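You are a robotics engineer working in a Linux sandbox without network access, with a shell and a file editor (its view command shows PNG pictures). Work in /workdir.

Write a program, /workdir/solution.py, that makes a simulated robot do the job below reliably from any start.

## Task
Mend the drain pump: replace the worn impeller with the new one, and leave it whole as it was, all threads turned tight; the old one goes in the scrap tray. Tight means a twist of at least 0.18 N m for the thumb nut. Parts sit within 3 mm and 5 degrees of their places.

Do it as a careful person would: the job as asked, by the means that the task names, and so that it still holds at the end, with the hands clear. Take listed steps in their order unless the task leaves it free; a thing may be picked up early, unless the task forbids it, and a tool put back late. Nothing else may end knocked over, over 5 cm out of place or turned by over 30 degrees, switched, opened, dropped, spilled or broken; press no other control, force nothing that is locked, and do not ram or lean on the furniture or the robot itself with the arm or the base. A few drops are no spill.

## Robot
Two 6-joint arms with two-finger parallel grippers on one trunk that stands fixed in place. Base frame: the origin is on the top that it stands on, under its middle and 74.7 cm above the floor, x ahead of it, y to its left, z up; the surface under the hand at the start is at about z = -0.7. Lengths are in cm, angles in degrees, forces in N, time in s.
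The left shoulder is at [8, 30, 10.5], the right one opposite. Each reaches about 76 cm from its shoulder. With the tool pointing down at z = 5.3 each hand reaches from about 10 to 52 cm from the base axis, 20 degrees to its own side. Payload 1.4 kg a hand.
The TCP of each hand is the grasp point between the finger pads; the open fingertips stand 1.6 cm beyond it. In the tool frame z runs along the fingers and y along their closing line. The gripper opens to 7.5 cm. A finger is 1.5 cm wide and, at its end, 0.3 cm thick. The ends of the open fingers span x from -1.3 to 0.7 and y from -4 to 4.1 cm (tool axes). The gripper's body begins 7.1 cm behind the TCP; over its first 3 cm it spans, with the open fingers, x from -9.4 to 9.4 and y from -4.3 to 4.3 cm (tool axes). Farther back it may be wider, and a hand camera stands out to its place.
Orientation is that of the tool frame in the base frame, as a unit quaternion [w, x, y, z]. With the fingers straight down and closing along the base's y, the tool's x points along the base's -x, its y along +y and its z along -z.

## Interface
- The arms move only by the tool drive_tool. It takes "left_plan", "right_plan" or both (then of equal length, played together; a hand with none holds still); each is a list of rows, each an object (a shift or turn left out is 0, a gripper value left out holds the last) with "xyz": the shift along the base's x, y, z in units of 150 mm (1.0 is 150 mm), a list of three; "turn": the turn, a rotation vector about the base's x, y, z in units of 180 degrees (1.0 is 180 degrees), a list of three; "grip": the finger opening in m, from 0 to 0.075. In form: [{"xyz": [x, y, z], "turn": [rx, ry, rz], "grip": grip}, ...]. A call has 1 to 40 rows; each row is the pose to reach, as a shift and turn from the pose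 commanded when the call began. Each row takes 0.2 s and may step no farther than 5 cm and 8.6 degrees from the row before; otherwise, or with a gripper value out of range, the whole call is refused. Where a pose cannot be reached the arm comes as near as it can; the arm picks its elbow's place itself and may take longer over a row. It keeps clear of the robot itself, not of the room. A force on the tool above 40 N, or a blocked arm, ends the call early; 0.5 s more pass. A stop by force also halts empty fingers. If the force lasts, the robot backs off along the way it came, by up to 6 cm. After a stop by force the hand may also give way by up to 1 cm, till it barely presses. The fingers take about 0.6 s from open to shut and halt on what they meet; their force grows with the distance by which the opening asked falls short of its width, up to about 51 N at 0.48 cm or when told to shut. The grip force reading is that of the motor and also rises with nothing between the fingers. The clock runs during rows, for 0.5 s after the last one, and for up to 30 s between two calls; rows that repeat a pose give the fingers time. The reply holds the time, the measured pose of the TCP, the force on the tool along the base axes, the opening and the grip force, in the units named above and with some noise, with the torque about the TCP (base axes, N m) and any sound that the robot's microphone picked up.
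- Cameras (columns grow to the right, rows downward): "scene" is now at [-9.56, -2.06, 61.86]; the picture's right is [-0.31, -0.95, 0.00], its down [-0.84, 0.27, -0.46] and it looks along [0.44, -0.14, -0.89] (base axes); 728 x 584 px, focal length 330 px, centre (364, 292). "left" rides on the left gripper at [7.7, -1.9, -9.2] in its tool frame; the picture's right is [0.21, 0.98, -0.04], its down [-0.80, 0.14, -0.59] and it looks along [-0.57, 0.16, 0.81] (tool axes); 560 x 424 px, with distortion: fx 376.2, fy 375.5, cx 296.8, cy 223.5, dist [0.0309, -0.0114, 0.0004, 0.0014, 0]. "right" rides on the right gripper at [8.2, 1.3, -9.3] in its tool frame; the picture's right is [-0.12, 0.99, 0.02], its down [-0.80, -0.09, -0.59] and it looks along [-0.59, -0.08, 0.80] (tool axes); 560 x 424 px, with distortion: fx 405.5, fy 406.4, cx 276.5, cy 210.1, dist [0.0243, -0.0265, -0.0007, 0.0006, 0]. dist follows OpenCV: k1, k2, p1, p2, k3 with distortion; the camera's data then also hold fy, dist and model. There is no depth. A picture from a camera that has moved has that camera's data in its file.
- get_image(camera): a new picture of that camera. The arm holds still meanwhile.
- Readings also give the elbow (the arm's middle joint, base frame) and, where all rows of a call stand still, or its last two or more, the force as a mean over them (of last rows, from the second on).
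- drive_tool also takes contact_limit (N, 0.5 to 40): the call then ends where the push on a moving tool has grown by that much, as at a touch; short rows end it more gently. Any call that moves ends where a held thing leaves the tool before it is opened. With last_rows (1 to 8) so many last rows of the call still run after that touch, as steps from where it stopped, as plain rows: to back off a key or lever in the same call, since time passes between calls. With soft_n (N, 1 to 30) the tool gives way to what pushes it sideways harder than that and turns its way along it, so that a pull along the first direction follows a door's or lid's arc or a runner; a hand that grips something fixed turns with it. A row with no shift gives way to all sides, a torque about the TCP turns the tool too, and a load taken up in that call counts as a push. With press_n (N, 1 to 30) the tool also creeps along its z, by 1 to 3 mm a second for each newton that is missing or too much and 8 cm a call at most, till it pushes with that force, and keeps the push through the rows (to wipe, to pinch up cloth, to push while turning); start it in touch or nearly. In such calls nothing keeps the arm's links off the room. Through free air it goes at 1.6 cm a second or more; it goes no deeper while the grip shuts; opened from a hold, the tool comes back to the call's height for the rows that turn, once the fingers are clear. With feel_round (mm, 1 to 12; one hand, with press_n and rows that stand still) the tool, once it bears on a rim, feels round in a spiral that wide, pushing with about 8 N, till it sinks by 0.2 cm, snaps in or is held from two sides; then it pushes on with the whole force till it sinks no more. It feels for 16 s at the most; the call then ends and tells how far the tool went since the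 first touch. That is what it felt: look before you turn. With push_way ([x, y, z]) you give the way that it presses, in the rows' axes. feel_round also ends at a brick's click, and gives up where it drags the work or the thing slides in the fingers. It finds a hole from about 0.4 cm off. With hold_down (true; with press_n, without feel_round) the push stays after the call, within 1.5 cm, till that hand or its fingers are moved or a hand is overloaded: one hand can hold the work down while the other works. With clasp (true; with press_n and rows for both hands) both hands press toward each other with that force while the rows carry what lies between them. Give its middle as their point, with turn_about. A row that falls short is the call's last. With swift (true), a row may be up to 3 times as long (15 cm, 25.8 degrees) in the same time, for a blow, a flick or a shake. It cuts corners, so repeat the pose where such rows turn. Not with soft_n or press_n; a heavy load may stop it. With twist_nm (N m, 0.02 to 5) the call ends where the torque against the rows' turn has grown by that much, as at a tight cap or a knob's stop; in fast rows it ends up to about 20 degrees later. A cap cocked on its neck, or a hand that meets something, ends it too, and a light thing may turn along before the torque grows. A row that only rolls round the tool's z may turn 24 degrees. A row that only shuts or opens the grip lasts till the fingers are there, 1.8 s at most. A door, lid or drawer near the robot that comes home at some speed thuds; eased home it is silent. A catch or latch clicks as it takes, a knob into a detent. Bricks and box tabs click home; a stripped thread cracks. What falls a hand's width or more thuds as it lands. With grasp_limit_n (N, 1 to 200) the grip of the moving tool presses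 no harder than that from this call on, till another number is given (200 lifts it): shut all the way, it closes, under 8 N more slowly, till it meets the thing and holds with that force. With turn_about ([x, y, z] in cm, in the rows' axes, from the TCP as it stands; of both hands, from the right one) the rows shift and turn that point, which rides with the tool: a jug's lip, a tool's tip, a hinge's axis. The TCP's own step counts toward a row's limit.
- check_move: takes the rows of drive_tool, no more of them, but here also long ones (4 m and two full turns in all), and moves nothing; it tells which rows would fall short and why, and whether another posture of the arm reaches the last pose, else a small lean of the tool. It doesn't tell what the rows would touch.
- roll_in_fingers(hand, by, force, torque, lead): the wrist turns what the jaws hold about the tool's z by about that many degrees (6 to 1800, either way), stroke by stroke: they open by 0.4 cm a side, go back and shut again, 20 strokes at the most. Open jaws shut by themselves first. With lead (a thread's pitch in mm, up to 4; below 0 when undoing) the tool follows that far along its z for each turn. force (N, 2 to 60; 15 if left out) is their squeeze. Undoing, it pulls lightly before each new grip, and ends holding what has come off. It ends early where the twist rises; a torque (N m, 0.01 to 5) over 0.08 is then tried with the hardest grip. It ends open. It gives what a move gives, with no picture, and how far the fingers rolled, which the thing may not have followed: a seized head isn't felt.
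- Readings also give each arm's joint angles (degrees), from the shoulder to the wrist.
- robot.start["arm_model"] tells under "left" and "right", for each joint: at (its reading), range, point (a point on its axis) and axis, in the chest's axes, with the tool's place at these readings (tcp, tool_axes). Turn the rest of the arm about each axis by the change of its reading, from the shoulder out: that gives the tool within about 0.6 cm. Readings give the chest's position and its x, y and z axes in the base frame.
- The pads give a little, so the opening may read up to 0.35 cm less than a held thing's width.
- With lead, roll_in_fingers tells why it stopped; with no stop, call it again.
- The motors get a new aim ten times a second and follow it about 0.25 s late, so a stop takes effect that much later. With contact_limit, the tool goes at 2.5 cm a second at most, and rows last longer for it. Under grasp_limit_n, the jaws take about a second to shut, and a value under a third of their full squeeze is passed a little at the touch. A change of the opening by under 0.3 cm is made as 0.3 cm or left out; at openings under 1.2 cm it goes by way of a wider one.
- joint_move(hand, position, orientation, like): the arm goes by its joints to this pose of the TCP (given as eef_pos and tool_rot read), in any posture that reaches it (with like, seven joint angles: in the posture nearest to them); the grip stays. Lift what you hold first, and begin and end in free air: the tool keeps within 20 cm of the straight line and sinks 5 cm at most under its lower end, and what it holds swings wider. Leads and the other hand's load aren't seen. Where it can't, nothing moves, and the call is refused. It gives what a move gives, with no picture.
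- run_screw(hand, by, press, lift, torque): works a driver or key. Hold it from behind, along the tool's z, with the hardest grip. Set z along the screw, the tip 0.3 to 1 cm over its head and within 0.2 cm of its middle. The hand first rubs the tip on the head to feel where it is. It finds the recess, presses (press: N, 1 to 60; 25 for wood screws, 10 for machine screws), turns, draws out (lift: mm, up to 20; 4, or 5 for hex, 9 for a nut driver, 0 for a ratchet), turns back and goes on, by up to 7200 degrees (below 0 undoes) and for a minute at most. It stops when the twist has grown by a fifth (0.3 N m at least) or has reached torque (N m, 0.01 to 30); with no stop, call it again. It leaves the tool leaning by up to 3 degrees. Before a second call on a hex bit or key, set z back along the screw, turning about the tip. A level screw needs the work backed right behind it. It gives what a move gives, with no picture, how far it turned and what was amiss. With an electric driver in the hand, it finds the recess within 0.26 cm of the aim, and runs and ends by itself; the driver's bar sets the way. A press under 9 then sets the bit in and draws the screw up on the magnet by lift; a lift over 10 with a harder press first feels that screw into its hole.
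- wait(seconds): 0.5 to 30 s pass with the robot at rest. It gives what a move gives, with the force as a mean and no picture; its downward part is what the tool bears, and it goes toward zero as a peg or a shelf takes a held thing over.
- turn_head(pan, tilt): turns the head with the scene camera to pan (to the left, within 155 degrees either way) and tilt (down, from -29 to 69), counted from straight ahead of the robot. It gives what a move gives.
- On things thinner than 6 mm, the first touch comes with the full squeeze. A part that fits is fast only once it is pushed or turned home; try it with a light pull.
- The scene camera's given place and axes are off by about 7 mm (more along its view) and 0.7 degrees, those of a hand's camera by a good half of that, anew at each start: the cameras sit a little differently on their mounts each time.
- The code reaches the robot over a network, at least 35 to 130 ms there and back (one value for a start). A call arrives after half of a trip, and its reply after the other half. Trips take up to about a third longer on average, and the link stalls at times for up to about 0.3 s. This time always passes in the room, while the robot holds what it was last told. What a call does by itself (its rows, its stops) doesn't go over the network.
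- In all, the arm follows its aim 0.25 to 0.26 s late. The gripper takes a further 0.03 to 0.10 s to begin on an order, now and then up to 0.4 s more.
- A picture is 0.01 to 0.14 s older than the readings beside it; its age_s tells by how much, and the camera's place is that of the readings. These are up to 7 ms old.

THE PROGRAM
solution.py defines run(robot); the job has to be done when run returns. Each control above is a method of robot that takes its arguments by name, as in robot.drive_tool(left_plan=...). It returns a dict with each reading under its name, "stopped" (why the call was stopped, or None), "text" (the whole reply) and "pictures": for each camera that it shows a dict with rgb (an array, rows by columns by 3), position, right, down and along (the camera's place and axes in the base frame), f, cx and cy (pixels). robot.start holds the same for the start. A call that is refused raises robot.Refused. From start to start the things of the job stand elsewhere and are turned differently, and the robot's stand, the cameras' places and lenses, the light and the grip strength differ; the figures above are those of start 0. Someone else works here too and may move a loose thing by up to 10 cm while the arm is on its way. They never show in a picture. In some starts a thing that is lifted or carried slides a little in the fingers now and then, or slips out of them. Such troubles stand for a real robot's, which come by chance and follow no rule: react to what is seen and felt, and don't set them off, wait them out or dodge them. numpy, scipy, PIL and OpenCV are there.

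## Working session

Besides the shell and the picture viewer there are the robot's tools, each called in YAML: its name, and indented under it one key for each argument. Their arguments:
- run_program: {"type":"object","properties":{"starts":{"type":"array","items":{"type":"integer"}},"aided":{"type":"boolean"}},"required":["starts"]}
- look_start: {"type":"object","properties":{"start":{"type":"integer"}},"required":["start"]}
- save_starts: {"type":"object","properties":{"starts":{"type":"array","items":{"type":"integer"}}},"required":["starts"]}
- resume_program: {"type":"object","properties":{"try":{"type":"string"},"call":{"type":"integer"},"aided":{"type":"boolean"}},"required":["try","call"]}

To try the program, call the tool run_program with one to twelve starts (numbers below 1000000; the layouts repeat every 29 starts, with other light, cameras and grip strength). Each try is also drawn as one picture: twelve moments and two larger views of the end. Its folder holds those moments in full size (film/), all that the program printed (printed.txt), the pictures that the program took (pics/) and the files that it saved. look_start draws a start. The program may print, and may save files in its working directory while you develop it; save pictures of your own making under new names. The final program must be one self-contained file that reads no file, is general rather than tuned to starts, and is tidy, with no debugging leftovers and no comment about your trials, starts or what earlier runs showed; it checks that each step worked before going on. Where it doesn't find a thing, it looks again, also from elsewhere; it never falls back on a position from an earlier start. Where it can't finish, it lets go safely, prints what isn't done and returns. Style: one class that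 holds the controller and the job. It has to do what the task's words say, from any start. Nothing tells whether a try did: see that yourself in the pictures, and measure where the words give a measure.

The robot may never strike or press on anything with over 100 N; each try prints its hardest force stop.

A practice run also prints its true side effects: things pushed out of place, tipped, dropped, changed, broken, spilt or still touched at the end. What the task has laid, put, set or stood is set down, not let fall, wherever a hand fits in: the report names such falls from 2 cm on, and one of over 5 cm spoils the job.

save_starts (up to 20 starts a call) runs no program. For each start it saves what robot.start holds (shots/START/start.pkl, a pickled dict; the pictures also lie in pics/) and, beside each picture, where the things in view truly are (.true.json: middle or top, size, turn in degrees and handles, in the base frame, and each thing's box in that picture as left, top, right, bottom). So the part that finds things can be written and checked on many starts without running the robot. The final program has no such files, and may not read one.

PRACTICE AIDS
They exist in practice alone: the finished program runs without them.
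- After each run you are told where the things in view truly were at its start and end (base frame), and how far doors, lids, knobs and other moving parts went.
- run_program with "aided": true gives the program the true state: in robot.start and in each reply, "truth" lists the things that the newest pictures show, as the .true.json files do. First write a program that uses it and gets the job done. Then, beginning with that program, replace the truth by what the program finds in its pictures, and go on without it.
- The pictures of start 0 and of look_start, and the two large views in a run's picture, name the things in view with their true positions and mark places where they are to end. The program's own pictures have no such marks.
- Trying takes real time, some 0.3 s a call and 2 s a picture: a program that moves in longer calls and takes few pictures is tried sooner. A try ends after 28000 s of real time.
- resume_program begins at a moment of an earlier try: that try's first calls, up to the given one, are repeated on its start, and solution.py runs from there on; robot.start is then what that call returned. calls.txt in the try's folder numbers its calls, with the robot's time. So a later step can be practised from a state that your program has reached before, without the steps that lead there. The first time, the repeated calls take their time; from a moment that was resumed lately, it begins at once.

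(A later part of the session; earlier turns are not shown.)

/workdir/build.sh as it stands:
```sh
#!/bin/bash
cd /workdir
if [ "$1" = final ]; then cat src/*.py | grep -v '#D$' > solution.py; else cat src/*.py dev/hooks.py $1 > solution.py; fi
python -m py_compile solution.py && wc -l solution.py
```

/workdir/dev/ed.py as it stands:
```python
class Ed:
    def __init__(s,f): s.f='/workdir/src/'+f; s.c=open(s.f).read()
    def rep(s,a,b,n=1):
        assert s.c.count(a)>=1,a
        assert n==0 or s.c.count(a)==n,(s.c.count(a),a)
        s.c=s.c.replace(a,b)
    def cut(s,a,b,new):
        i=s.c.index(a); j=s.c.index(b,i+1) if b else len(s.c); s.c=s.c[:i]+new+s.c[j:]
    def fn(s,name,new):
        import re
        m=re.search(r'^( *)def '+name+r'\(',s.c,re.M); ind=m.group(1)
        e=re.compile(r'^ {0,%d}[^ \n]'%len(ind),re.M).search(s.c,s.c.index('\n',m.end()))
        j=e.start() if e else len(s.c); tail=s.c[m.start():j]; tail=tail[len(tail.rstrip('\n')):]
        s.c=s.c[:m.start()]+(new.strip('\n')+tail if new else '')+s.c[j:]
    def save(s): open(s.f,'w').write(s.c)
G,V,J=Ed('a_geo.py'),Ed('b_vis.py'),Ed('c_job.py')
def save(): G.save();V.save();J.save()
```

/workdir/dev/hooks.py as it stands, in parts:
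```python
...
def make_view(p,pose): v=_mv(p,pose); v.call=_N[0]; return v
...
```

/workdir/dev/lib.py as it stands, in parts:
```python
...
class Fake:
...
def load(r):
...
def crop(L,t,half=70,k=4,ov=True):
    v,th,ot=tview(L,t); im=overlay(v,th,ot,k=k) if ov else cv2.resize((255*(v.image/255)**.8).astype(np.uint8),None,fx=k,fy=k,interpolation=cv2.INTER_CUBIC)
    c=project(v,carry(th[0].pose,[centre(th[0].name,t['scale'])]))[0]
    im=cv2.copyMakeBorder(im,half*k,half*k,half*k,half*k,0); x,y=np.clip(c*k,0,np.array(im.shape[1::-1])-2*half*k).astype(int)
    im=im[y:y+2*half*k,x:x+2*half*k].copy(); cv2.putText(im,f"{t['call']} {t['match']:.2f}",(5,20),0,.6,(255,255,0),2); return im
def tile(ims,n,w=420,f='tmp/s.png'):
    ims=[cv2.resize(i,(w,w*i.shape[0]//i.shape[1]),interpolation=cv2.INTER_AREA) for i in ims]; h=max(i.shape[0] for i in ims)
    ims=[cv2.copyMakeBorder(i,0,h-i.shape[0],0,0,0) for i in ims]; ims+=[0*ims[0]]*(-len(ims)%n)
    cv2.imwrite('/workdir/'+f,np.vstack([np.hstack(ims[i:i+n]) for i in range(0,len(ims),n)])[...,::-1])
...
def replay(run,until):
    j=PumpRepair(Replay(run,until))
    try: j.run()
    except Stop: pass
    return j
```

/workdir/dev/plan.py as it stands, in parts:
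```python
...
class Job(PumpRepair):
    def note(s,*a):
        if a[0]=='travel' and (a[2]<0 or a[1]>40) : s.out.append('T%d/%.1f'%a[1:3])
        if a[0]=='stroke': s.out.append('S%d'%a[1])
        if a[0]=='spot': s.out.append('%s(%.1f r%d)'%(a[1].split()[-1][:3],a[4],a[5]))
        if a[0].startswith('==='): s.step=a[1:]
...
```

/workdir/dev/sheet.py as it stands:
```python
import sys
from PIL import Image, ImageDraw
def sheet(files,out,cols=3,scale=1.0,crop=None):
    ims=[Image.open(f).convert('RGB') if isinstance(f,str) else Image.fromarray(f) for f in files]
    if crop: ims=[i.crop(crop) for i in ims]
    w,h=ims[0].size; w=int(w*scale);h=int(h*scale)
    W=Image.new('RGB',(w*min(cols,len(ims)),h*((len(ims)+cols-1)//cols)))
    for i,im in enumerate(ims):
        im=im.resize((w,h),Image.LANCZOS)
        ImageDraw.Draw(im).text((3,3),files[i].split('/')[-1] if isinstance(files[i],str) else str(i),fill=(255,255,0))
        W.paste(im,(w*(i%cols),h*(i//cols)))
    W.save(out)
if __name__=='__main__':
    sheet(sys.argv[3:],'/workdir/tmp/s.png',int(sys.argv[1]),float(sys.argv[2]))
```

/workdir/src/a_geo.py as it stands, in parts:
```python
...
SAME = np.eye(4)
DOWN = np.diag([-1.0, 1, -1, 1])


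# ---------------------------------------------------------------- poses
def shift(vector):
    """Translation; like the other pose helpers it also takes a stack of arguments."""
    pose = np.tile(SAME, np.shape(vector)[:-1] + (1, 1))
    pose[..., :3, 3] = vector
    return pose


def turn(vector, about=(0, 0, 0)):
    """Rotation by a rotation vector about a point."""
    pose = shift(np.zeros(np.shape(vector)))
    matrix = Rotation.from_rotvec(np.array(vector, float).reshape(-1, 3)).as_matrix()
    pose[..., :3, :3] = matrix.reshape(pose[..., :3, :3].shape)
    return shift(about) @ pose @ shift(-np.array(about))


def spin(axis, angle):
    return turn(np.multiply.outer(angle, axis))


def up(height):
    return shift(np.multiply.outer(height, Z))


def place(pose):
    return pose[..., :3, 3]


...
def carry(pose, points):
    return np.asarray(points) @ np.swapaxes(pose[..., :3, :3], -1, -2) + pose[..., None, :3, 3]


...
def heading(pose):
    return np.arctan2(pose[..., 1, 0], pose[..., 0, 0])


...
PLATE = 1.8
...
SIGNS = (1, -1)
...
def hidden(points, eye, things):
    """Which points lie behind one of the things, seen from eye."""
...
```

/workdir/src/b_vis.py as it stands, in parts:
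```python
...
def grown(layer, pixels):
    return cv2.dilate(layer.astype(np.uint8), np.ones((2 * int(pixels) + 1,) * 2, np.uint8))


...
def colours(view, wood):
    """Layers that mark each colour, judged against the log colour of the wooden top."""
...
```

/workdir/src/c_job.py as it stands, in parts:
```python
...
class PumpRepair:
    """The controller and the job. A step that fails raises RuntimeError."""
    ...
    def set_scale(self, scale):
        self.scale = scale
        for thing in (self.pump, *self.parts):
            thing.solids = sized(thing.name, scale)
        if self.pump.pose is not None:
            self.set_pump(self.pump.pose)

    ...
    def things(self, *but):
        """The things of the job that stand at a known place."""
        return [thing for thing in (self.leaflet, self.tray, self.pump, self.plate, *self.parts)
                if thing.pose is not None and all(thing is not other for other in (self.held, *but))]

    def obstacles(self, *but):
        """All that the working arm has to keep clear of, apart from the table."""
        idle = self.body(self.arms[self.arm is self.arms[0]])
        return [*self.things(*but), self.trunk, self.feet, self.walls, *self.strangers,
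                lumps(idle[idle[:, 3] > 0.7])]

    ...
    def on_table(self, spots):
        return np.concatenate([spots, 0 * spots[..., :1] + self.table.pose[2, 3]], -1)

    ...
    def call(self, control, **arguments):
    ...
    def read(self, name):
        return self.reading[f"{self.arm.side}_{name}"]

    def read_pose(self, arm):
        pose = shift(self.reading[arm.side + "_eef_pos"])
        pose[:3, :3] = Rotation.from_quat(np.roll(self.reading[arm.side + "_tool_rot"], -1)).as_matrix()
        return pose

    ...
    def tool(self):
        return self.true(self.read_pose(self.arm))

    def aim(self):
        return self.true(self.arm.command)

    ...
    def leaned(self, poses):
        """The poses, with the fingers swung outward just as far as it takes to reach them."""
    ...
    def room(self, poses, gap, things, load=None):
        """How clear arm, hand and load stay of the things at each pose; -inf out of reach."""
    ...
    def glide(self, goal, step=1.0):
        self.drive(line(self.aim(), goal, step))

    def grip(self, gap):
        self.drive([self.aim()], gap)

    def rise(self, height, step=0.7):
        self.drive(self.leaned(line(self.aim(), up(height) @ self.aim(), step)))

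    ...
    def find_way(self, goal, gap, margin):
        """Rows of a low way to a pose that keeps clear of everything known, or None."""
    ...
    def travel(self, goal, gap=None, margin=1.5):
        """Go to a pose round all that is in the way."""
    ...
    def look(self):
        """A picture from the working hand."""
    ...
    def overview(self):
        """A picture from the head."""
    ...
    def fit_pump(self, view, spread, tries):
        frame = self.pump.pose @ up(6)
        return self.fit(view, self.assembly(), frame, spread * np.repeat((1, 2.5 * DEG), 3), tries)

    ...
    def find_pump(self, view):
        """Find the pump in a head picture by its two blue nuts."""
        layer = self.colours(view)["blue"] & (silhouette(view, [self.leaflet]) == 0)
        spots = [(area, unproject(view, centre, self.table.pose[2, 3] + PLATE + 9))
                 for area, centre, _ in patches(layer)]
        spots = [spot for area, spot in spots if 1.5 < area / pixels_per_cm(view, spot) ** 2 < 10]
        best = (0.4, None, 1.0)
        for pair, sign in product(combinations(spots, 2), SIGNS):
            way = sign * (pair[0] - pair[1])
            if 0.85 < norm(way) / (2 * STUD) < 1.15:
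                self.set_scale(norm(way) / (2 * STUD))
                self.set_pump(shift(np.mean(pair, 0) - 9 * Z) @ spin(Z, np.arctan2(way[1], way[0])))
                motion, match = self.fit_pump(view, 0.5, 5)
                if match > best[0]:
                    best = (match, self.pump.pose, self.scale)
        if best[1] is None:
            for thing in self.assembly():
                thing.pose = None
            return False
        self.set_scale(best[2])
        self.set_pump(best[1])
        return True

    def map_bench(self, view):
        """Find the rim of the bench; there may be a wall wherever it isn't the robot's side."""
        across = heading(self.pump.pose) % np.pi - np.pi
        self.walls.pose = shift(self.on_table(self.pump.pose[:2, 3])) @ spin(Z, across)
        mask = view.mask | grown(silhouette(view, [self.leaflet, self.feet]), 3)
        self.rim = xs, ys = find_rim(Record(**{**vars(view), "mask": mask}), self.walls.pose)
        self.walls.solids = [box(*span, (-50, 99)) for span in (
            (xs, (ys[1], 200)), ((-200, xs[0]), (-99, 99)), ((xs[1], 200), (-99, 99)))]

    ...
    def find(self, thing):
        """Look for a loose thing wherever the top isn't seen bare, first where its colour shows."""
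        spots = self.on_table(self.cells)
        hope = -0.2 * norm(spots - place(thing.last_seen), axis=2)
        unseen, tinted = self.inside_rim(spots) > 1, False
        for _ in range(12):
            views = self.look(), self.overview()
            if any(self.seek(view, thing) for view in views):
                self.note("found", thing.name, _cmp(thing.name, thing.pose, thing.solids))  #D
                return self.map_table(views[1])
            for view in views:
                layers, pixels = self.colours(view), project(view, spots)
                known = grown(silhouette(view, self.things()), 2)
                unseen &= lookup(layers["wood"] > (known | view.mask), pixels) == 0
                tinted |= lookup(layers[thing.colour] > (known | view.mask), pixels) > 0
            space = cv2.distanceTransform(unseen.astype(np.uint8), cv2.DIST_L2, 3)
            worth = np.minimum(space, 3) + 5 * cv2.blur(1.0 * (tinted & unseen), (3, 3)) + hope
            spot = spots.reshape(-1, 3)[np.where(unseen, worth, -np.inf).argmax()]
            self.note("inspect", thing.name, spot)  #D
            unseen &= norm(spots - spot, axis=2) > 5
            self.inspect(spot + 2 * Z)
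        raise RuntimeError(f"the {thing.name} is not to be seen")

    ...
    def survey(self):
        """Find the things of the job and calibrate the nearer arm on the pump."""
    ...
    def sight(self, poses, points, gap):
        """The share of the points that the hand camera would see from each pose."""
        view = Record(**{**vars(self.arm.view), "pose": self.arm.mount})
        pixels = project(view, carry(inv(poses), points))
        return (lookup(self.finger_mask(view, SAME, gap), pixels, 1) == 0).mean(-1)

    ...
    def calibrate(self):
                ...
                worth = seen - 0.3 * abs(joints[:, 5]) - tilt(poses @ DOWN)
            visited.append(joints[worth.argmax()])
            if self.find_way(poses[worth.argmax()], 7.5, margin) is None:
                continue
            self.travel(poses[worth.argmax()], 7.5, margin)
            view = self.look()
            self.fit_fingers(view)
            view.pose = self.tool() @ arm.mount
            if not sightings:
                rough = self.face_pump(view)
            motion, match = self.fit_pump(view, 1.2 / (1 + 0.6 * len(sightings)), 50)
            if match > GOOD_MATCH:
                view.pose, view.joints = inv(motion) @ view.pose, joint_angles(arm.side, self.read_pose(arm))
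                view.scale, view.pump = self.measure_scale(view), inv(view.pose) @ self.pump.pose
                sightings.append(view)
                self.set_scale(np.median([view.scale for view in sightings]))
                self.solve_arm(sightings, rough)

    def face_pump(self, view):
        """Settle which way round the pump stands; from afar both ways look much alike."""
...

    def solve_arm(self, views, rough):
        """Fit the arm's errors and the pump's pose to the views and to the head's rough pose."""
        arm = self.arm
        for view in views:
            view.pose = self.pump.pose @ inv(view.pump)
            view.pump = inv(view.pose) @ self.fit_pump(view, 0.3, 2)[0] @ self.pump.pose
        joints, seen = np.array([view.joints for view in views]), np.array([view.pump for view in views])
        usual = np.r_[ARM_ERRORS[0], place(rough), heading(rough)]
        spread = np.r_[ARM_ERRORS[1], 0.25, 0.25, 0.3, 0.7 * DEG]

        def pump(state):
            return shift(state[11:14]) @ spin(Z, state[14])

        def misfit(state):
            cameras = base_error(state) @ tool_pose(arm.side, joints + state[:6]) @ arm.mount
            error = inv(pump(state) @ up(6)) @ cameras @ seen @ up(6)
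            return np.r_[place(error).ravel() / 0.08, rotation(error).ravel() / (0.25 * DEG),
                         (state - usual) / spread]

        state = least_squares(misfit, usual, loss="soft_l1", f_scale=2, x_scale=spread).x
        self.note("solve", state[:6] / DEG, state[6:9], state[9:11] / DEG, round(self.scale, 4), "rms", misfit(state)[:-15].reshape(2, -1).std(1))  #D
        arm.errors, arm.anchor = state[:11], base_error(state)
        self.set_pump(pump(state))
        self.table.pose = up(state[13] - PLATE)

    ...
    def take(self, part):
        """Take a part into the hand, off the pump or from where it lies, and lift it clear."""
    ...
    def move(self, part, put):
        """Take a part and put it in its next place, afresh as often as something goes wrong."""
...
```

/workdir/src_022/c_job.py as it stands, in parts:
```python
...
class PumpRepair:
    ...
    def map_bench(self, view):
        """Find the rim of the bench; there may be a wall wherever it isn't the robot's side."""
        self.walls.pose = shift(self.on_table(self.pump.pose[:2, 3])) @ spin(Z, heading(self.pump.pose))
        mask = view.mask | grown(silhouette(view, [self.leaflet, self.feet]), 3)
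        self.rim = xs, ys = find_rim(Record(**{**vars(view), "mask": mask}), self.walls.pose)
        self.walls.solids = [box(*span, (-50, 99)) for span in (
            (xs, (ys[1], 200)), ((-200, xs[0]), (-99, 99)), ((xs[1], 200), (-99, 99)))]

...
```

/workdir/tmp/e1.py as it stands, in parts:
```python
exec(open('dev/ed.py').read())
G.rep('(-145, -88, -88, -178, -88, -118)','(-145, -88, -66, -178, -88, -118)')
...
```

```bash
cd /workdir && grep -H "slipped" runs/02[1-3]_*/out.txt | cut -c6-170; cat > tmp/c7.py <<'E'
exec(open('dev/lib.py').read())
for f in sorted(glob.glob('runs/019_*'))+sorted(glob.glob('runs/02[1-3]_*')):
    try: L=load(f[5:])
    except Exception as e: continue
    g=None
    for n,(c,k,r) in enumerate(L['rec'],1):
        if c!='drive_tool': continue
        side='left' if 'left_plan' in k else 'right'; p=k[side+'_plan']; g=p[0].get('grip',g)
        if g==0 and (r[side+'_finger_force']<30 or 'held thing' in str(r['stopped'])): print(f[5:],n,len(p),r[side+'_finger_gap'],r[side+'_finger_force'],r[side+'_eef_pos'],(np.array(p[-1]['xyz'])*15).round(1),r['stopped'] and r['stopped'][:18])
E
python tmp/c7.py; for f in runs/02[1-3]_*/out.txt; do grep "] hold " $f | sed 's/ at .*//' | tr -d '[]' | awk -v f=$f '{n=NF; if ($(n-5)-$(n-6)>0.15) print f,$0}'; done | cut -c6-
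```

```text
021_start8/out.txt:[228 t391.8] MISHAP the housing slipped out of the fingers ['take', 'rise', 'drive'] [  4.01 -12.07   8.04]
022_start18/out.txt:[276 t449.4] MISHAP the clamp bar slipped out of the fingers ['take', 'rise', 'drive'] [26.6  25.99  4.04]
022_start6/out.txt:[131 t268.3] MISHAP the clamp bar slipped out of the fingers ['lay_down', 'set_down', 'travel', 'drive'] [18.78  2.57 14.82]
023_start23/out.txt:[117 t260.7] MISHAP the clamp bar slipped out of the fingers ['lay_down', 'set_down', 'travel', 'drive'] [  9.09 -52.1    4.87]
019_start29 267 10 3.15 0.0 [29.25, -48.0, 4.77] [0.  0.  3.8] None
019_start29 269 22 0.0 39.6 [29.27, -47.99, 5.03] [-10.2  43.1   9.4] stopped in row 1 (
019_start3 140 11 3.04 0.5 [5.16, 10.6, 8.63] [-13.5  -3.9  -7.1] None
019_start3 142 3 0.0 36.9 [5.16, 10.69, 8.38] [ 0.  -0.  -2.9] stopped in row 1 (
021_start8 228 12 0.0 31.1 [4.83, -13.01, 8.19] [ 0.1 -0.1  4.5] stopped in row 9 (
022_start18 276 10 0.0 36.0 [26.78, 25.73, 3.94] [0.  0.  3.8] stopped in row 7 (
022_start6 131 10 0.0 39.8 [19.49, 2.33, 15.04] [-4.4 18.5 -9.3] stopped in row 5 (
022_start8 71 14 0.0 40.0 [16.58, -20.24, 12.92] [ 0.6 -0.5  0.1] stopped in row 7 (
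023_start23 117 28 0.0 39.4 [7.61, -53.17, 5.01] [-11.8 -35.8  -9.3] stopped in row 28 
021_start0/out.txt 58 t123.4 hold thumb nut 0.52 0.79 -0.17 -0.02  2.48 -3.99  0.01
021_start0/out.txt 303 t461.8 hold housing 0.27 0.79 -0.94 -0.03  6.67 8.64 0.28
021_start1/out.txt 54 t119.3 hold thumb nut 0.41 0.70 -0.47 -0.03  2.53 -3.71  0.45
021_start1/out.txt 103 t224.1 hold thumb nut 0.47 0.73 -0.28 -0.03  2.49 -3.08  0.28
021_start1/out.txt 229 t367.8 hold new impeller 0.60 0.77 0.05 0.02 3.12 -0.29 -0.6 
021_start1/out.txt 407 t613.3 hold clamp bar 0.66 0.83 -0.13  0.02  2.32 -0.09 -0.34
021_start11/out.txt 239 t395.9 hold housing 0.45 0.83 -0.53  0.06  6.35  2.53 -0.7 
021_start24/out.txt 104 t225.9 hold thumb nut 0.62 0.80 -0.25  0.03  2.42 -1.63 -0.47
021_start28/out.txt 55 t118.8 hold thumb nut 0.43 0.83 -0.3  -0.04  2.38 -4.02  0.63
021_start8/out.txt 188 t337.3 hold new impeller 0.64 0.80 -0.06  0.04  3.27  0.21 -0.4 
021_start8/out.txt 385 t620.9 hold clamp bar 0.67 0.85 -0.12  0.04  2.51 -0.19 -0.81
021_start8/out.txt 601 t924.0 hold clamp bar 0.67 0.84 -0.06  0.03  2.48 -0.1  -0.58
021_start9/out.txt 66 t155.6 hold thumb nut 0.57 0.74 -0.45 -0.01  2.17 -2.87 -0.2 
022_start1/out.txt 54 t117.9 hold thumb nut 0.43 0.70 -0.52 -0.02  2.47 -3.53  0.36
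022_start1/out.txt 103 t218.1 hold thumb nut 0.52 0.75 -0.18 -0.02  2.43 -2.59 -0.03
022_start13/out.txt 58 t137.7 hold thumb nut 0.55 0.86 -0.31  0.    2.51 -2.68 -0.38
022_start17/out.txt 54 t119.4 hold thumb nut 0.54 0.74 -0.4  -0.03  2.31 -2.4   0.36
022_start18/out.txt 57 t133.5 hold thumb nut 0.61 0.86 -0.29  0.01  2.28 -4.51 -0.26
022_start18/out.txt 103 t232.6 hold thumb nut 0.69 0.84 -0.24  0.01  2.31 -1.17  0.31
022_start18/out.txt 135 t274.2 hold housing 0.61 0.77 -0.43 -0.02  5.55 2.29 0.35
022_start2/out.txt 55 t124.1 hold thumb nut 0.63 0.83 -0.33 -0.03  2.31 -2.78  0.58
022_start2/out.txt 186 t332.8 hold new impeller 0.58 0.76 -0.    0.01  2.92 -0.06 -0.36
022_start28/out.txt 57 t129.2 hold thumb nut 0.45 0.77 -0.38 -0.03  2.41 -3.53  0.49
022_start28/out.txt 106 t229.9 hold thumb nut 0.57 0.72 -0.2  -0.03  2.31 -2.54  0.23
022_start28/out.txt 241 t389.5 hold housing 0.62 0.79 -0.16 -0.    5.82 0.24 0.04
022_start6/out.txt 59 t136.6 hold thumb nut 0.48 0.71 -0.39 -0.02  2.3  -2.97 -0.29
022_start6/out.txt 112 t242.6 hold thumb nut 0.57 0.75 -0.02 -0.05  2.43 -2.78  0.1 
022_start7/out.txt 60 t135.2 hold thumb nut 0.60 0.81 -0.34 -0.    2.36 -4.01  0.07
022_start7/out.txt 107 t234.5 hold thumb nut 0.65 0.84 -0.33 -0.    2.19 -3.83 -0.04
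022_start8/out.txt 112 t237.9 hold thumb nut 0.58 0.78 -0.09 -0.01  2.22 -5.25 -0.19
022_start9/out.txt 63 t144.5 hold thumb nut 0.50 0.83 -0.48  0.01  2.43 -2.46 -0.95
023_start12/out.txt 62 t131.8 hold thumb nut 0.56 0.76 -0.45 -0.01  2.21 -2.16  0.3 
023_start12/out.txt 111 t238.1 hold thumb nut 0.50 0.75 -0.37 -0.01  2.25 -2.72 -0.07
023_start19/out.txt 59 t127.4 hold thumb nut 0.56 0.84 -0.24 -0.02  2.3  -3.61  0.4 
023_start21/out.txt 54 t122.7 hold thumb nut 0.63 0.87 -0.2  -0.    2.42 -2.91  0.03
023_start22/out.txt 55 t134.2 hold thumb nut 0.52 0.76 -0.36 -0.01  2.31 -3.22  0.16
023_start22/out.txt 120 t255.4 hold clamp bar 0.72 0.87 -0.24  0.03  2.15  0.01 -0.45
023_start23/out.txt 54 t139.2 hold thumb nut 0.53 0.75 -0.34 -0.02  2.31 -2.62 -0.08
023_start25/out.txt 65 t147.0 hold thumb nut 0.48 0.67 -0.4  -0.05  2.2  -3.16  1.23
023_start27/out.txt 58 t134.3 hold thumb nut 0.64 0.83 -0.38  0.    2.45 -0.77  0.41
023_start27/out.txt 108 t236.3 hold thumb nut 0.71 0.87 -0.41  0.01  2.36 -0.3  0.1
023_start34/out.txt 64 t143.1 hold thumb nut 0.66 0.81 -0.26 -0.02  2.23 -3.12 -0.25
023_start39/out.txt 54 t131.5 hold thumb nut 0.56 0.74 -0.07 -0.    2.33 -7.19 -0.59
023_start39/out.txt 100 t229.6 hold thumb nut 0.63 0.81 -0.27 -0.02  2.28 -2.63  0.26
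023_start39/out.txt 103 t237.2 hold thumb nut 0.69 0.84 -0.43 -0.02  2.37  4.31 -0.43
023_start45/out.txt 60 t143.4 hold thumb nut 0.60 0.79 -0.3  -0.03  2.31 -3.27  0.3 
```

```bash
cd /workdir
cat > tmp/e2.py <<'E'
exec(open('dev/ed.py').read())
J.fn('face_pump','')
J.rep('''            if not sightings:
                rough = self.face_pump(view)
''','')
J.rep('''        for pair, sign in product(combinations(spots, 2), SIGNS):
            way = sign * (pair[0] - pair[1])
''','''        for pair in combinations(sorted(spots, key=lambda spot: spot[1]), 2):
            way = pair[0] - pair[1]
''')
J.rep('''        across = heading(self.pump.pose) % np.pi - np.pi
        self.walls.pose = shift(self.on_table(self.pump.pose[:2, 3])) @ spin(Z, across)
''','''        self.walls.pose = shift(self.on_table(self.pump.pose[:2, 3])) @ spin(Z, heading(self.pump.pose))
''')
J.rep('''        for view in views:
            view.pose = self.pump.pose @ inv(view.pump)
            view.pump = inv(view.pose) @ self.fit_pump(view, 0.3, 2)[0] @ self.pump.pose
        joints, seen''','''        joints, seen''')
J.rep('''                self.solve_arm(sightings, rough)
''','''                rough = rough @ self.face_pump(sightings)
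                self.solve_arm(sightings, rough)
''')
J.rep('''    def solve_arm(self''','''    def face_pump(self, views):
        """Fit the pump to each view both ways round; keeps the better and tells its turn."""
        def fits(way):
            for view in views:
                view.pose = self.pump.pose @ inv(view.pump @ way)
                motion, match = self.fit_pump(view, 0.3, 2)
                yield match, inv(view.pose) @ motion @ self.pump.pose

        tried = [(*zip(*fits(way)), way) for way in (SAME, HALF_TURN)]
        _, poses, way = max(tried, key=lambda entry: sum(entry[0]))
        self.note("face", [np.mean(entry[0]) for entry in tried])  #D
        for view, view.pump in zip(views, poses):
            view.pose = self.pump.pose @ inv(view.pump)
        return way

    def solve_arm(self''')
G.rep('DOWN = np.diag([-1.0, 1, -1, 1])\n','DOWN = np.diag([-1.0, 1, -1, 1])\nHALF_TURN = np.diag([-1.0, -1, 1, 1])\n')
J.fn('inspect','''
    def inspect(self, spot, views):
        """Bring the hand camera to a clear view of a spot, from another side than in the views."""
        gap = self.read("finger_gap") if self.held else 7.5
        points = spot + 4 * np.array([0 * X, X, -X, Y, -Y])
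        ways = spin(Z, self.random.uniform(0, 2 * np.pi, 600)) @ spin(Y, self.random.uniform(-0.5, 0.3, 600))
        poses = shift(spot) @ ways @ shift(self.random.uniform((-22, 0, 7), (0, 0, 20), (600, 3))) @ DOWN
        poses = poses[self.room(poses, gap, [self.table, *self.obstacles()], self.held) > 3.5]
        eyes = place(poses @ self.arm.mount)
        clear = [1 - hidden(points, eye, self.obstacles()).mean() for eye in eyes]
        fresh = np.min([norm(eyes - place(view.pose), axis=1) for view in views], axis=0)
        worth = (self.sight(poses, points, gap) * clear + 0.03 * np.minimum(fresh, 15)
                 - 0.025 * norm(eyes - spot, axis=1))
        for pose in poses[np.argsort(-worth)[:3]]:
            if self.find_way(pose, gap, 4) is not None:
                return self.travel(pose, None if self.held else gap, 4)
''')
J.rep('self.inspect(spot + 2 * Z)','self.inspect(spot + 2 * Z, views)')
save()
E
python tmp/e2.py
cat > dev/x_drop.py <<'E'


# data collection: let parts fall off the pump and look at them
def _run(self):
    self.survey()
    rng=np.random.default_rng(int(abs(self.pump.pose[0,3])*1e5))
    for nut in self.nuts: self.move(nut,self.lay_down)
    data=[]
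    for part in (self.bar,self.housing):
        try:
            self.take(part)
            a=rng.uniform(0,7); r=rng.uniform(0.3,7.5)
            if r>1: self.rise(1.5)
            self.glide(self.leaned(shift((r*np.cos(a),r*np.sin(a),0))@self.aim()@spin(Z,rng.normal()*r*.03)))
            last=self.tool()@part.hold; self.held=None; part.pose=None; part.where='fallen'
            self.grip(self.read('finger_gap')+.4); self.call('wait',seconds=1); self.grip(7.5); self.rise(3)
            views=[self.look(),self.overview()]; tools=[self.tool()]*2
            T=[t for t in _TRUTH[0] if part.name in t['name']]
            for i in range(5):
                spot=np.array(T[0]['centre']) if T else place(last)
                self.inspect(spot,views); views.append(self.look()); tools.append(self.tool())
                T=[t for t in _TRUTH[0] if part.name in t['name']] or T
            print(part.name,round(r,1),T and (carry(inv(self.pump.pose),[T[0]['centre']])[0].round(1),T[0]['tilt']))
            data.append(dict(name=part.name,last=last,truth=T,views=[(v.call,v.camera,v.pose,np.packbits(v.mask)) for v in views],things=[(t.name,t.pose,t.solids) for t in self.things()],wood=dict(self.wood),walls=self.walls,rim=self.rim,strangers=self.strangers,arm=self.arm.side))
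        except RuntimeError as e: print(e); self.held=None
    _pk.dump(data,open('drops.pkl','wb'))
PumpRepair.run=_run
E
bash build.sh dev/x_drop.py
```

```text
1612 solution.py
```

run_program:
  starts: [1,2,4,5,7,9,10,11,13,14,15,17]
  aided: true

```text
start 1: the program ran to its end; ended at 314 s after 163 calls; force stops 0; side effects: none; picture: runs/024_start1/film.png
truly, at the start (base frame, cm): new impeller middle [10.9, -2.1, 0.2], turned 164.0 degrees; pump housing middle [19.7, -14.2, 7.6], turned -85.0 degrees; clamp bar middle [21.2, -14.1, 8.3], turned -85.0 degrees; thumb nut middle [20.8, -9.2, 9.1], turned 155.0 degrees; thumb nut middle [21.5, -19.0, 9.1], turned -115.0 degrees; scrap top [29.0, -37.8, -0.5], turned -91.0 degrees; scrap tray middle [29.0, -37.8, 0.6], turned -91.0 degrees; dust filter middle [48.7, -46.0, -0.1], turned -23.0 degrees; leaflet middle [48.1, -3.7, 13.3], turned -97.0 degrees; trim sleeve middle [4.3, -48.3, 2.0], turned -36.0 degrees
truly, at the end (base frame, cm): new impeller middle [10.9, -1.9, 0.2], turned 165.0 degrees; pump housing middle [9.4, -6.8, 1.9], turned -177.0 degrees; clamp bar middle [11.9, -22.4, -0.3], turned -85.0 degrees; thumb nut middle [21.3, -0.3, 0.0], turned 11.0 degrees; worn impeller middle [21.2, -14.1, 6.0], turned -85.0 degrees; scrap tray middle [29.0, -37.8, 0.6], turned -91.0 degrees; leaflet middle [48.1, -3.7, 13.3], turned -97.0 degrees; trim sleeve middle [4.3, -48.3, 2.0], turned -36.0 degrees
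clamp bar 1.4 (array([ 8.3, -9.7, -1.6]), 0)
housing 7.3 (array([ -7.4, -10.9,   0.6]), 105)

start 2: the program ran to its end; ended at 335 s after 163 calls; force stops 0; side effects: none; picture: runs/024_start2/film.png
truly, at the start (base frame, cm): new impeller middle [0.8, 9.5, 1.3], turned -104.0 degrees; pump housing middle [12.9, -8.8, 9.2], turned -86.0 degrees; clamp bar middle [14.5, -8.7, 10.0], turned -86.0 degrees; thumb nut middle [14.2, -3.3, 10.9], turned -38.0 degrees; thumb nut middle [14.9, -14.1, 10.9], turned 92.0 degrees; scrap top [21.8, -36.3, 0.4], turned -90.0 degrees; dust filter middle [36.4, -38.4, 0.9], turned -103.0 degrees; scrap tray middle [21.8, -36.3, 1.5], turned -90.0 degrees; leaflet middle [39.0, -3.5, 12.8], turned -101.0 degrees; trim sleeve middle [-0.2, -42.0, 2.9], turned -100.0 degrees
truly, at the end (base frame, cm): new impeller middle [0.8, 9.5, 1.3], turned -104.0 degrees; pump housing middle [16.6, 6.6, 3.2], turned 143.0 degrees; clamp bar middle [21.1, 0.8, 1.6], turned -34.0 degrees; shaft clip middle [14.5, -8.7, 9.4], turned -86.0 degrees; thumb nut middle [22.4, 4.3, 1.0], turned -6.0 degrees; thumb nut middle [9.9, 4.6, 1.0], turned -118.0 degrees; worn impeller middle [14.5, -8.7, 7.4], turned -86.0 degrees; leaflet middle [39.0, -3.5, 12.8], turned -101.0 degrees; scrap tray middle [21.8, -36.3, 1.5], turned -90.0 degrees
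clamp bar 7.4 (array([-8.6,  6.4, -0. ]), 28)
housing 3.6 (array([-14.8,   2.4,   1.6]), 123)

start 4: the program ran to its end; ended at 323 s after 172 calls; force stops 0; side effects: none; picture: runs/024_start4/film.png
truly, at the start (base frame, cm): new impeller middle [17.3, 5.3, 0.9], turned -124.0 degrees; pump housing middle [17.5, -10.6, 8.3], turned -83.0 degrees; clamp bar middle [19.0, -10.4, 9.0], turned -83.0 degrees; thumb nut middle [18.4, -5.5, 9.9], turned 158.0 degrees; thumb nut middle [19.6, -15.4, 9.8], turned -83.0 degrees; scrap top [27.9, -37.5, 0.1], turned -79.0 degrees; dust filter middle [48.2, -40.1, 0.6], turned -99.0 degrees; scrap tray middle [27.9, -37.5, 1.2], turned -79.0 degrees; leaflet middle [41.1, 1.1, 13.2], turned -100.0 degrees; trim sleeve middle [3.2, -45.5, 2.6], turned -109.0 degrees
truly, at the end (base frame, cm): 
clamp bar 5.3 (array([-13.7,  -8.7,  -1.2]), 177)
housing 6.8 (array([ 0.2, -1.6,  6.6]), 0)

start 5: the program ran to its end; ended at 347 s after 174 calls; force stops 0; side effects: none; picture: runs/024_start5/film.png
truly, at the start (base frame, cm): new impeller middle [30.3, -21.8, 0.5], turned -130.0 degrees; pump housing middle [27.7, -35.7, 7.9], turned -49.0 degrees; clamp bar middle [28.8, -34.7, 8.6], turned -49.0 degrees; thumb nut middle [25.6, -31.0, 9.3], turned -49.0 degrees; thumb nut middle [32.1, -38.4, 9.4], turned -155.0 degrees; scrap top [39.5, -45.2, -0.2], turned 38.0 degrees; scrap tray middle [39.5, -45.2, 0.9], turned 38.0 degrees; leaflet middle [47.1, -9.8, 12.8], turned -37.0 degrees; dust filter middle [72.9, -42.1, 0.2], turned 8.0 degrees; trim sleeve middle [42.1, -67.3, 2.3], turned -2.0 degrees
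truly, at the end (base frame, cm): new impeller middle [30.3, -21.8, 0.5], turned -130.0 degrees; pump housing middle [10.3, -43.6, 2.3], turned 82.0 degrees; clamp bar middle [18.3, -46.8, 0.0], turned -28.0 degrees; shaft clip middle [28.8, -34.7, 8.1], turned -49.0 degrees; thumb nut middle [18.4, -46.9, 0.5], turned -54.0 degrees; thumb nut middle [40.6, -26.6, 0.3], turned 179.0 degrees; worn impeller middle [28.8, -34.7, 6.3], turned -49.0 degrees; scrap top [39.5, -45.2, -0.2], turned 38.0 degrees; scrap tray middle [39.5, -45.2, 0.9], turned 38.0 degrees; leaflet middle [47.1, -9.8, 12.8], turned -37.0 degrees; trim sleeve middle [42.1, -67.3, 2.3], turned -2.0 degrees
clamp bar 0.6 (array([  2.4, -15.8,  -1.5]), 180)
housing 3.4 (array([ -5.3, -19.7,   0.8]), 102)

start 7: the program ran to its end; ended at 329 s after 165 calls; force stops 0; side effects: none; picture: runs/024_start7/film.png
truly, at the start (base frame, cm): new impeller middle [26.9, 20.0, 0.4], turned 129.0 degrees; pump housing middle [15.6, 10.1, 7.7], turned -98.0 degrees; clamp bar middle [17.0, 9.9, 8.4], turned -98.0 degrees; thumb nut middle [17.7, 14.8, 9.3], turned -179.0 degrees; thumb nut middle [16.4, 5.1, 9.2], turned -98.0 degrees; scrap top [19.0, -15.2, -0.4], turned -92.0 degrees; dust filter middle [35.3, -27.9, 0.1], turned -50.0 degrees; leaflet middle [46.5, 15.9, 13.3], turned -96.0 degrees; scrap tray middle [19.0, -15.2, 0.7], turned -92.0 degrees
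truly, at the end (base frame, cm): new impeller middle [31.2, 23.4, 0.4], turned 166.0 degrees; pump housing middle [1.4, 11.3, 1.0], turned 121.0 degrees; clamp bar middle [31.2, 23.9, 0.4], turned 7.0 degrees; shaft clip middle [17.0, 9.9, 7.9], turned -98.0 degrees; thumb nut middle [28.6, 5.1, 0.1], turned -59.0 degrees; thumb nut middle [12.1, -3.9, 0.1], turned -105.0 degrees; worn impeller middle [17.0, 9.9, 6.1], turned -98.0 degrees; scrap top [19.0, -15.2, -0.4], turned -92.0 degrees; dust filter middle [35.3, -27.9, 0.1], turned -50.0 degrees; scrap tray middle [19.0, -15.2, 0.7], turned -92.0 degrees; trim sleeve middle [-6.4, -21.6, 2.1], turned -132.0 degrees
clamp bar 5.7 (array([-15.7,  12.5,  -1. ]), 162)
housing 6.9 (array([  0.6, -15.5,  -0.4]), 123)

start 9: the program ran to its end; ended at 342 s after 180 calls; force stops 0; side effects: none; picture: runs/024_start9/film.png
truly, at the start (base frame, cm): new impeller middle [11.1, 1.5, 0.9], turned 67.0 degrees; pump housing middle [13.4, -13.6, 8.9], turned -96.0 degrees; clamp bar middle [15.0, -13.8, 9.7], turned -96.0 degrees; thumb nut middle [15.7, -8.4, 10.6], turned -129.0 degrees; thumb nut middle [14.4, -19.2, 10.6], turned -147.0 degrees; dust filter middle [39.2, -49.8, 0.5], turned -65.0 degrees; leaflet middle [43.2, -7.2, 12.3], turned -114.0 degrees; scrap tray middle [17.7, -42.2, 1.2], turned -93.0 degrees
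truly, at the end (base frame, cm): new impeller middle [11.1, 1.5, 0.9], turned 67.0 degrees; pump housing middle [17.1, -7.8, 9.5], turned -10.0 degrees; clamp bar middle [28.5, -1.5, 0.4], turned -5.0 degrees; shaft clip middle [15.0, -13.8, 9.1], turned -96.0 degrees; thumb nut middle [19.7, -1.1, 0.7], turned -81.0 degrees; thumb nut middle [32.6, -6.3, 0.7], turned 176.0 degrees; worn impeller middle [15.0, -13.8, 7.1], turned -96.0 degrees; leaflet middle [43.9, -7.4, 12.3], turned -114.0 degrees; scrap tray middle [17.7, -42.2, 1.2], turned -93.0 degrees; trim sleeve middle [-8.1, -42.9, 2.6], turned -66.0 degrees
clamp bar 6.0 (array([-13.6,  11.6,  -1.4]), 0)
housing 6.5 (array([-6. ,  1. ,  7.7]), 75)

start 10: the program ran to its end; ended at 334 s after 169 calls; force stops 0; side effects: none; picture: runs/024_start10/film.png
truly, at the start (base frame, cm): new impeller middle [30.7, -15.9, 0.8], turned -102.0 degrees; pump housing middle [21.4, -34.2, 8.4], turned -84.0 degrees; clamp bar middle [22.9, -34.1, 9.1], turned -84.0 degrees; thumb nut middle [22.4, -29.0, 9.9], turned -84.0 degrees; thumb nut middle [23.5, -39.1, 9.9], turned -152.0 degrees; scrap top [31.5, -58.4, 0.0], turned -90.0 degrees; trim sleeve middle [10.6, -64.3, 2.5], turned -101.0 degrees; scrap tray middle [31.5, -58.4, 1.1], turned -90.0 degrees; dust filter middle [54.8, -66.5, 0.5], turned -57.0 degrees
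truly, at the end (base frame, cm): new impeller middle [30.7, -15.9, 0.8], turned -102.0 degrees; pump housing middle [14.8, -16.6, 2.1], turned 11.0 degrees; clamp bar middle [35.6, -32.8, 0.3], turned -87.0 degrees; shaft clip middle [22.9, -34.1, 8.6], turned -84.0 degrees; thumb nut middle [17.9, -48.7, 0.6], turned 39.0 degrees; thumb nut middle [40.5, -28.4, 0.8], turned -63.0 degrees; worn impeller middle [22.9, -34.1, 6.7], turned -84.0 degrees; leaflet middle [51.4, -26.8, 13.4], turned -72.0 degrees; scrap tray middle [31.5, -58.4, 1.1], turned -90.0 degrees
clamp bar 6.2 (array([-0.1, 12.5, -1.4]), 0)
housing 5.6 (array([-18.4,  -6.5,   0.4]), 90)

start 11: the program ran to its end; ended at 332 s after 167 calls; force stops 0; side effects: none; picture: runs/024_start11/film.png
truly, at the start (base frame, cm): new impeller middle [36.9, 15.4, 0.7], turned -58.0 degrees; pump housing middle [19.7, 12.0, 8.3], turned -101.0 degrees; clamp bar middle [21.2, 11.7, 9.0], turned -101.0 degrees; thumb nut middle [22.2, 16.8, 9.9], turned 11.0 degrees; thumb nut middle [20.3, 6.7, 9.8], turned -101.0 degrees; scrap top [22.5, -14.0, -0.1], turned -97.0 degrees; dust filter middle [35.1, -28.3, 0.3], turned -71.0 degrees; leaflet middle [52.8, 7.8, 13.6], turned -100.0 degrees; scrap tray middle [22.5, -14.0, 1.0], turned -97.0 degrees; trim sleeve middle [2.6, -16.6, 2.4], turned -101.0 degrees
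truly, at the end (base frame, cm): new impeller middle [36.9, 15.4, 0.7], turned -58.0 degrees; pump housing middle [19.8, 13.9, 8.7], turned -143.0 degrees; clamp bar middle [19.6, 18.2, 3.4], turned -130.0 degrees; shaft clip middle [21.2, 11.7, 8.5], turned -101.0 degrees; thumb nut middle [16.5, -0.9, 0.4], turned -107.0 degrees; scrap top [22.5, -14.0, -0.1], turned -97.0 degrees; dust filter middle [35.1, -28.3, 0.3], turned -71.0 degrees; scrap tray middle [22.5, -14.0, 1.0], turned -97.0 degrees; leaflet middle [52.8, 7.8, 13.6], turned -100.0 degrees; trim sleeve middle [2.6, -16.6, 2.4], turned -101.0 degrees
clamp bar 4.3 (array([-6.2, -2.9,  1.9]), 60)
housing 2.6 (array([-2. , -1.9,  7.2]), 17)

start 13: the program ran to its end; ended at 337 s after 168 calls; force stops 0; side effects: none; picture: runs/024_start13/film.png
truly, at the start (base frame, cm): new impeller middle [15.1, -22.6, 0.7], turned 55.0 degrees; pump housing middle [18.5, -9.5, 7.9], turned -80.0 degrees; clamp bar middle [19.9, -9.2, 8.6], turned -80.0 degrees; thumb nut middle [19.1, -4.5, 9.3], turned -80.0 degrees; thumb nut middle [20.7, -14.0, 9.3], turned -80.0 degrees; scrap top [30.6, -35.8, 0.0], turned -72.0 degrees; dust filter middle [45.5, -32.2, 0.4], turned -100.0 degrees; scrap tray middle [30.6, -35.8, 1.1], turned -72.0 degrees; leaflet middle [44.4, 1.5, 12.7], turned -61.0 degrees; trim sleeve middle [5.8, -46.1, 2.5], turned -38.0 degrees
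truly, at the end (base frame, cm): new impeller middle [12.1, -27.9, 0.7], turned 18.0 degrees; pump housing middle [32.4, -0.1, 3.1], turned 19.0 degrees; clamp bar middle [17.5, -23.3, 0.2], turned -26.0 degrees; shaft clip middle [19.9, -9.2, 8.1], turned -80.0 degrees; thumb nut middle [13.8, 3.2, 0.4], turned -106.0 degrees; thumb nut middle [25.6, -22.0, 0.4], turned -114.0 degrees; worn impeller middle [19.9, -9.2, 6.3], turned -81.0 degrees; leaflet middle [44.4, 1.5, 12.7], turned -61.0 degrees; dust filter middle [45.5, -32.2, 0.4], turned -100.0 degrees; scrap tray middle [30.6, -35.8, 1.1], turned -72.0 degrees
clamp bar 7.1 (array([13.7, -4.8, -1.2]), 0)
housing 4.4 (array([-6.5, 13.9,  1.7]), 123)

start 14: the program ran to its end; ended at 334 s after 159 calls; force stops 0; side effects: none; picture: runs/024_start14/film.png
truly, at the start (base frame, cm): new impeller middle [13.8, 6.3, 0.5], turned 113.0 degrees; pump housing middle [17.6, 17.2, 8.5], turned -93.0 degrees; clamp bar middle [19.2, 17.1, 9.3], turned -93.0 degrees; thumb nut middle [19.5, 22.5, 10.2], turned 79.0 degrees; thumb nut middle [18.9, 11.7, 10.1], turned -93.0 degrees; scrap top [23.1, -12.2, -0.3], turned -84.0 degrees; leaflet middle [48.5, 24.0, 13.1], turned -110.0 degrees; dust filter middle [40.5, -18.8, 0.1], turned -64.0 degrees; scrap tray middle [23.1, -12.2, 0.8], turned -84.0 degrees; trim sleeve middle [-0.9, -14.5, 2.2], turned -83.0 degrees
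truly, at the end (base frame, cm): new impeller middle [7.5, -8.8, 0.5], turned -23.0 degrees; pump housing middle [20.3, 17.3, 9.6], turned -78.0 degrees; clamp bar middle [15.0, 6.7, 1.2], turned -112.0 degrees; thumb nut middle [22.2, 2.2, 0.3], turned -53.0 degrees; thumb nut middle [29.5, 31.8, 0.3], turned 97.0 degrees; worn impeller middle [19.2, 17.1, 6.7], turned -84.0 degrees; scrap top [23.1, -12.2, -0.3], turned -84.0 degrees; dust filter middle [40.5, -18.8, 0.1], turned -64.0 degrees; scrap tray middle [23.1, -12.2, 0.8], turned -84.0 degrees; leaflet middle [48.5, 24.0, 13.1], turned -110.0 degrees; trim sleeve middle [-0.9, -14.5, 2.2], turned -83.0 degrees
clamp bar 2.0 (array([10.7, -3.9, -0.2]), 10)
housing 1.1 (array([-0.3,  0.7,  8.2]), 26)

start 15: the program ran to its end; ended at 379 s after 225 calls; force stops 0; side effects: none; picture: runs/024_start15/film.png
truly, at the start (base frame, cm): new impeller middle [13.9, 5.3, 0.7], turned -96.0 degrees; pump housing middle [13.1, 16.9, 8.0], turned -91.0 degrees; clamp bar middle [14.5, 16.9, 8.7], turned -91.0 degrees; thumb nut middle [14.6, 21.7, 9.6], turned -148.0 degrees; thumb nut middle [14.5, 12.0, 9.6], turned -140.0 degrees; scrap top [19.6, -11.5, 0.0], turned -95.0 degrees; leaflet middle [42.6, 24.4, 12.5], turned -96.0 degrees; dust filter middle [34.5, -15.4, 0.5], turned -36.0 degrees; scrap tray middle [19.6, -11.5, 1.1], turned -95.0 degrees
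truly, at the end (base frame, cm): new impeller middle [21.8, -1.9, 0.7], turned 44.0 degrees; pump housing middle [12.3, 7.7, 2.4], turned 72.0 degrees; clamp bar middle [10.4, 0.5, 0.2], turned -30.0 degrees; thumb nut middle [26.8, 17.0, 0.5], turned -47.0 degrees; thumb nut middle [23.9, 3.7, 0.5], turned -23.0 degrees; worn impeller middle [14.5, 16.9, 6.4], turned -91.0 degrees; scrap top [19.6, -11.5, 0.0], turned -95.0 degrees; dust filter middle [34.5, -15.4, 0.5], turned -36.0 degrees; trim sleeve middle [-4.6, -13.5, 2.5], turned -127.0 degrees; scrap tray middle [19.6, -11.5, 1.1], turned -95.0 degrees; leaflet middle [42.6, 24.4, 12.5], turned -96.0 degrees
clamp bar 6.5 (array([16.1, -4.1, -1.3]), 0)
housing 2.1 (array([ 9.1, -2.3,  0.9]), 161)

start 17: the program ran to its end; ended at 261 s after 138 calls; force stops 1, the hardest at 40 N; side effects: dp bar is still touched; picture: runs/024_start17/film.png
truly, at the start (base frame, cm): new impeller middle [17.0, -0.3, 0.5], turned 153.0 degrees; pump housing middle [16.3, -16.1, 8.4], turned -98.0 degrees; clamp bar middle [17.9, -16.3, 9.2], turned -98.0 degrees; thumb nut middle [18.7, -11.0, 10.2], turned 22.0 degrees; thumb nut middle [17.1, -21.7, 10.0], turned -98.0 degrees; leaflet middle [45.5, -22.7, 11.7], turned -86.0 degrees; scrap tray middle [19.8, -44.7, 0.7], turned -101.0 degrees; dust filter middle [38.6, -56.2, 0.1], turned -98.0 degrees; trim sleeve middle [-1.4, -46.0, 2.1], turned -57.0 degrees
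truly, at the end (base frame, cm): new impeller middle [17.0, -0.3, 0.5], turned 153.0 degrees; pump housing middle [16.2, -16.1, 8.4], turned -98.0 degrees; clamp bar middle [18.9, -19.5, 11.8], turned -84.0 degrees; thumb nut middle [26.9, -32.1, 0.2], turned 89.0 degrees; thumb nut middle [29.9, -21.9, 0.2], turned -177.0 degrees; scrap top [19.8, -44.7, -0.4], turned -101.0 degrees; leaflet middle [45.5, -22.7, 11.7], turned -86.0 degrees; scrap tray middle [19.8, -44.7, 0.7], turned -101.0 degrees; trim sleeve middle [-1.4, -46.0, 2.1], turned -57.0 degrees
clamp bar 2.5 (array([ 2.8,  0.4, 10.6]), 11)
stopped in row 1 (right hand): the force on the tool passed its limit at 40 N (the readings are from after the stop); the commanded pose is now the measured one
```

```bash
cd /workdir; bash build.sh; grep -h " face " runs/024_start5/out.txt | sed 's/np.float64//g' | cut -c1-70; cat >> dev/lib.py <<'E'
def drops(pat='024_*'):
    for f in sorted(glob.glob(f'/workdir/runs/{pat}/drops.pkl')):
        r=f.split('/')[-2]; L=load(r)
        for d in pickle.load(open(f,'rb')):
            j=PumpRepair(Fake(L['start'])); j.set_scale(L['scale']); j.table.pose=up(L['pump'][2,3]-PLATE); j.bare=L['bare']; j.wood=d['wood']; j.walls=d['walls']; j.rim=d['rim']; j.strangers=d['strangers']
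            for a,b in zip(j.arms,L['arms']): a.errors,a.anchor,a.mount=b.errors,b.anchor,b.mount
            j.arm=j.main=j.arms[d['arm']=='right']
            al=[j.leaflet,j.tray,j.pump,j.plate,*j.parts]
            for n,p,s in d['things']:
                t=[t for t in al if t.name==n and t.pose is None][0]; t.pose,t.solids=p,s
            for t in j.parts:
                if t.pose is None or t.pose[2,3]<3: t.where='table'
            part=[t for t in al if t.name==d['name']][0]; part.last_seen=d['last']; part.where='fallen'; views=[]
            for c,cam,pose,m in d['views']:
                p=dict(L['rec'][c-1][2]['pictures'][cam]); p['rgb']=cv2.imread(L['file'][c])[...,::-1]; v=make_view(p,pose); v.camera=cam; v.call=c; v.reading=L['read'][c]
                v.mask=np.unpackbits(m).reshape(v.mask.shape); views.append(v)
            j.reading=L['read'][c]; j.arm.command=j.read_pose(j.arm)
            yield r,j,part,views,d['truth'][0]
E
cat > tmp/d1.py <<'E'
exec(open('dev/lib.py').read())
ims=[]
for r,j,part,views,T in drops():
    v=views[3]; g=j.colours(v)['grey']; im=v.image.astype(np.uint8).copy(); im[(grown(g,1)>0)&~g]=(255,0,0); cv2.putText(im,r[9:]+part.name[0],(5,40),0,1.3,(255,255,0),3); ims.append(im)
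tile(ims,5,300)
E
python tmp/d1.py
```

```text
1585 solution.py
[6 t7.6] face [(0.8302211680474664), (0.7133923445567537)]
[8 t11.1] face [(0.8338587770237824), (0.730009045733137)]
[10 t14.6] face [(0.8133244304087323), (0.7274215190537902)]
[12 t20.3] face [(0.8105817998673888), (0.7166063519119373)]
[14 t28.8] face [(0.8070144095136177), (0.7166194320400181)]
[16 t32.5] face [(0.8100805921110963), (0.7262182333025676)]
[18 t39.2] face [(0.8037963105451382), (0.7254841100389008)]
```

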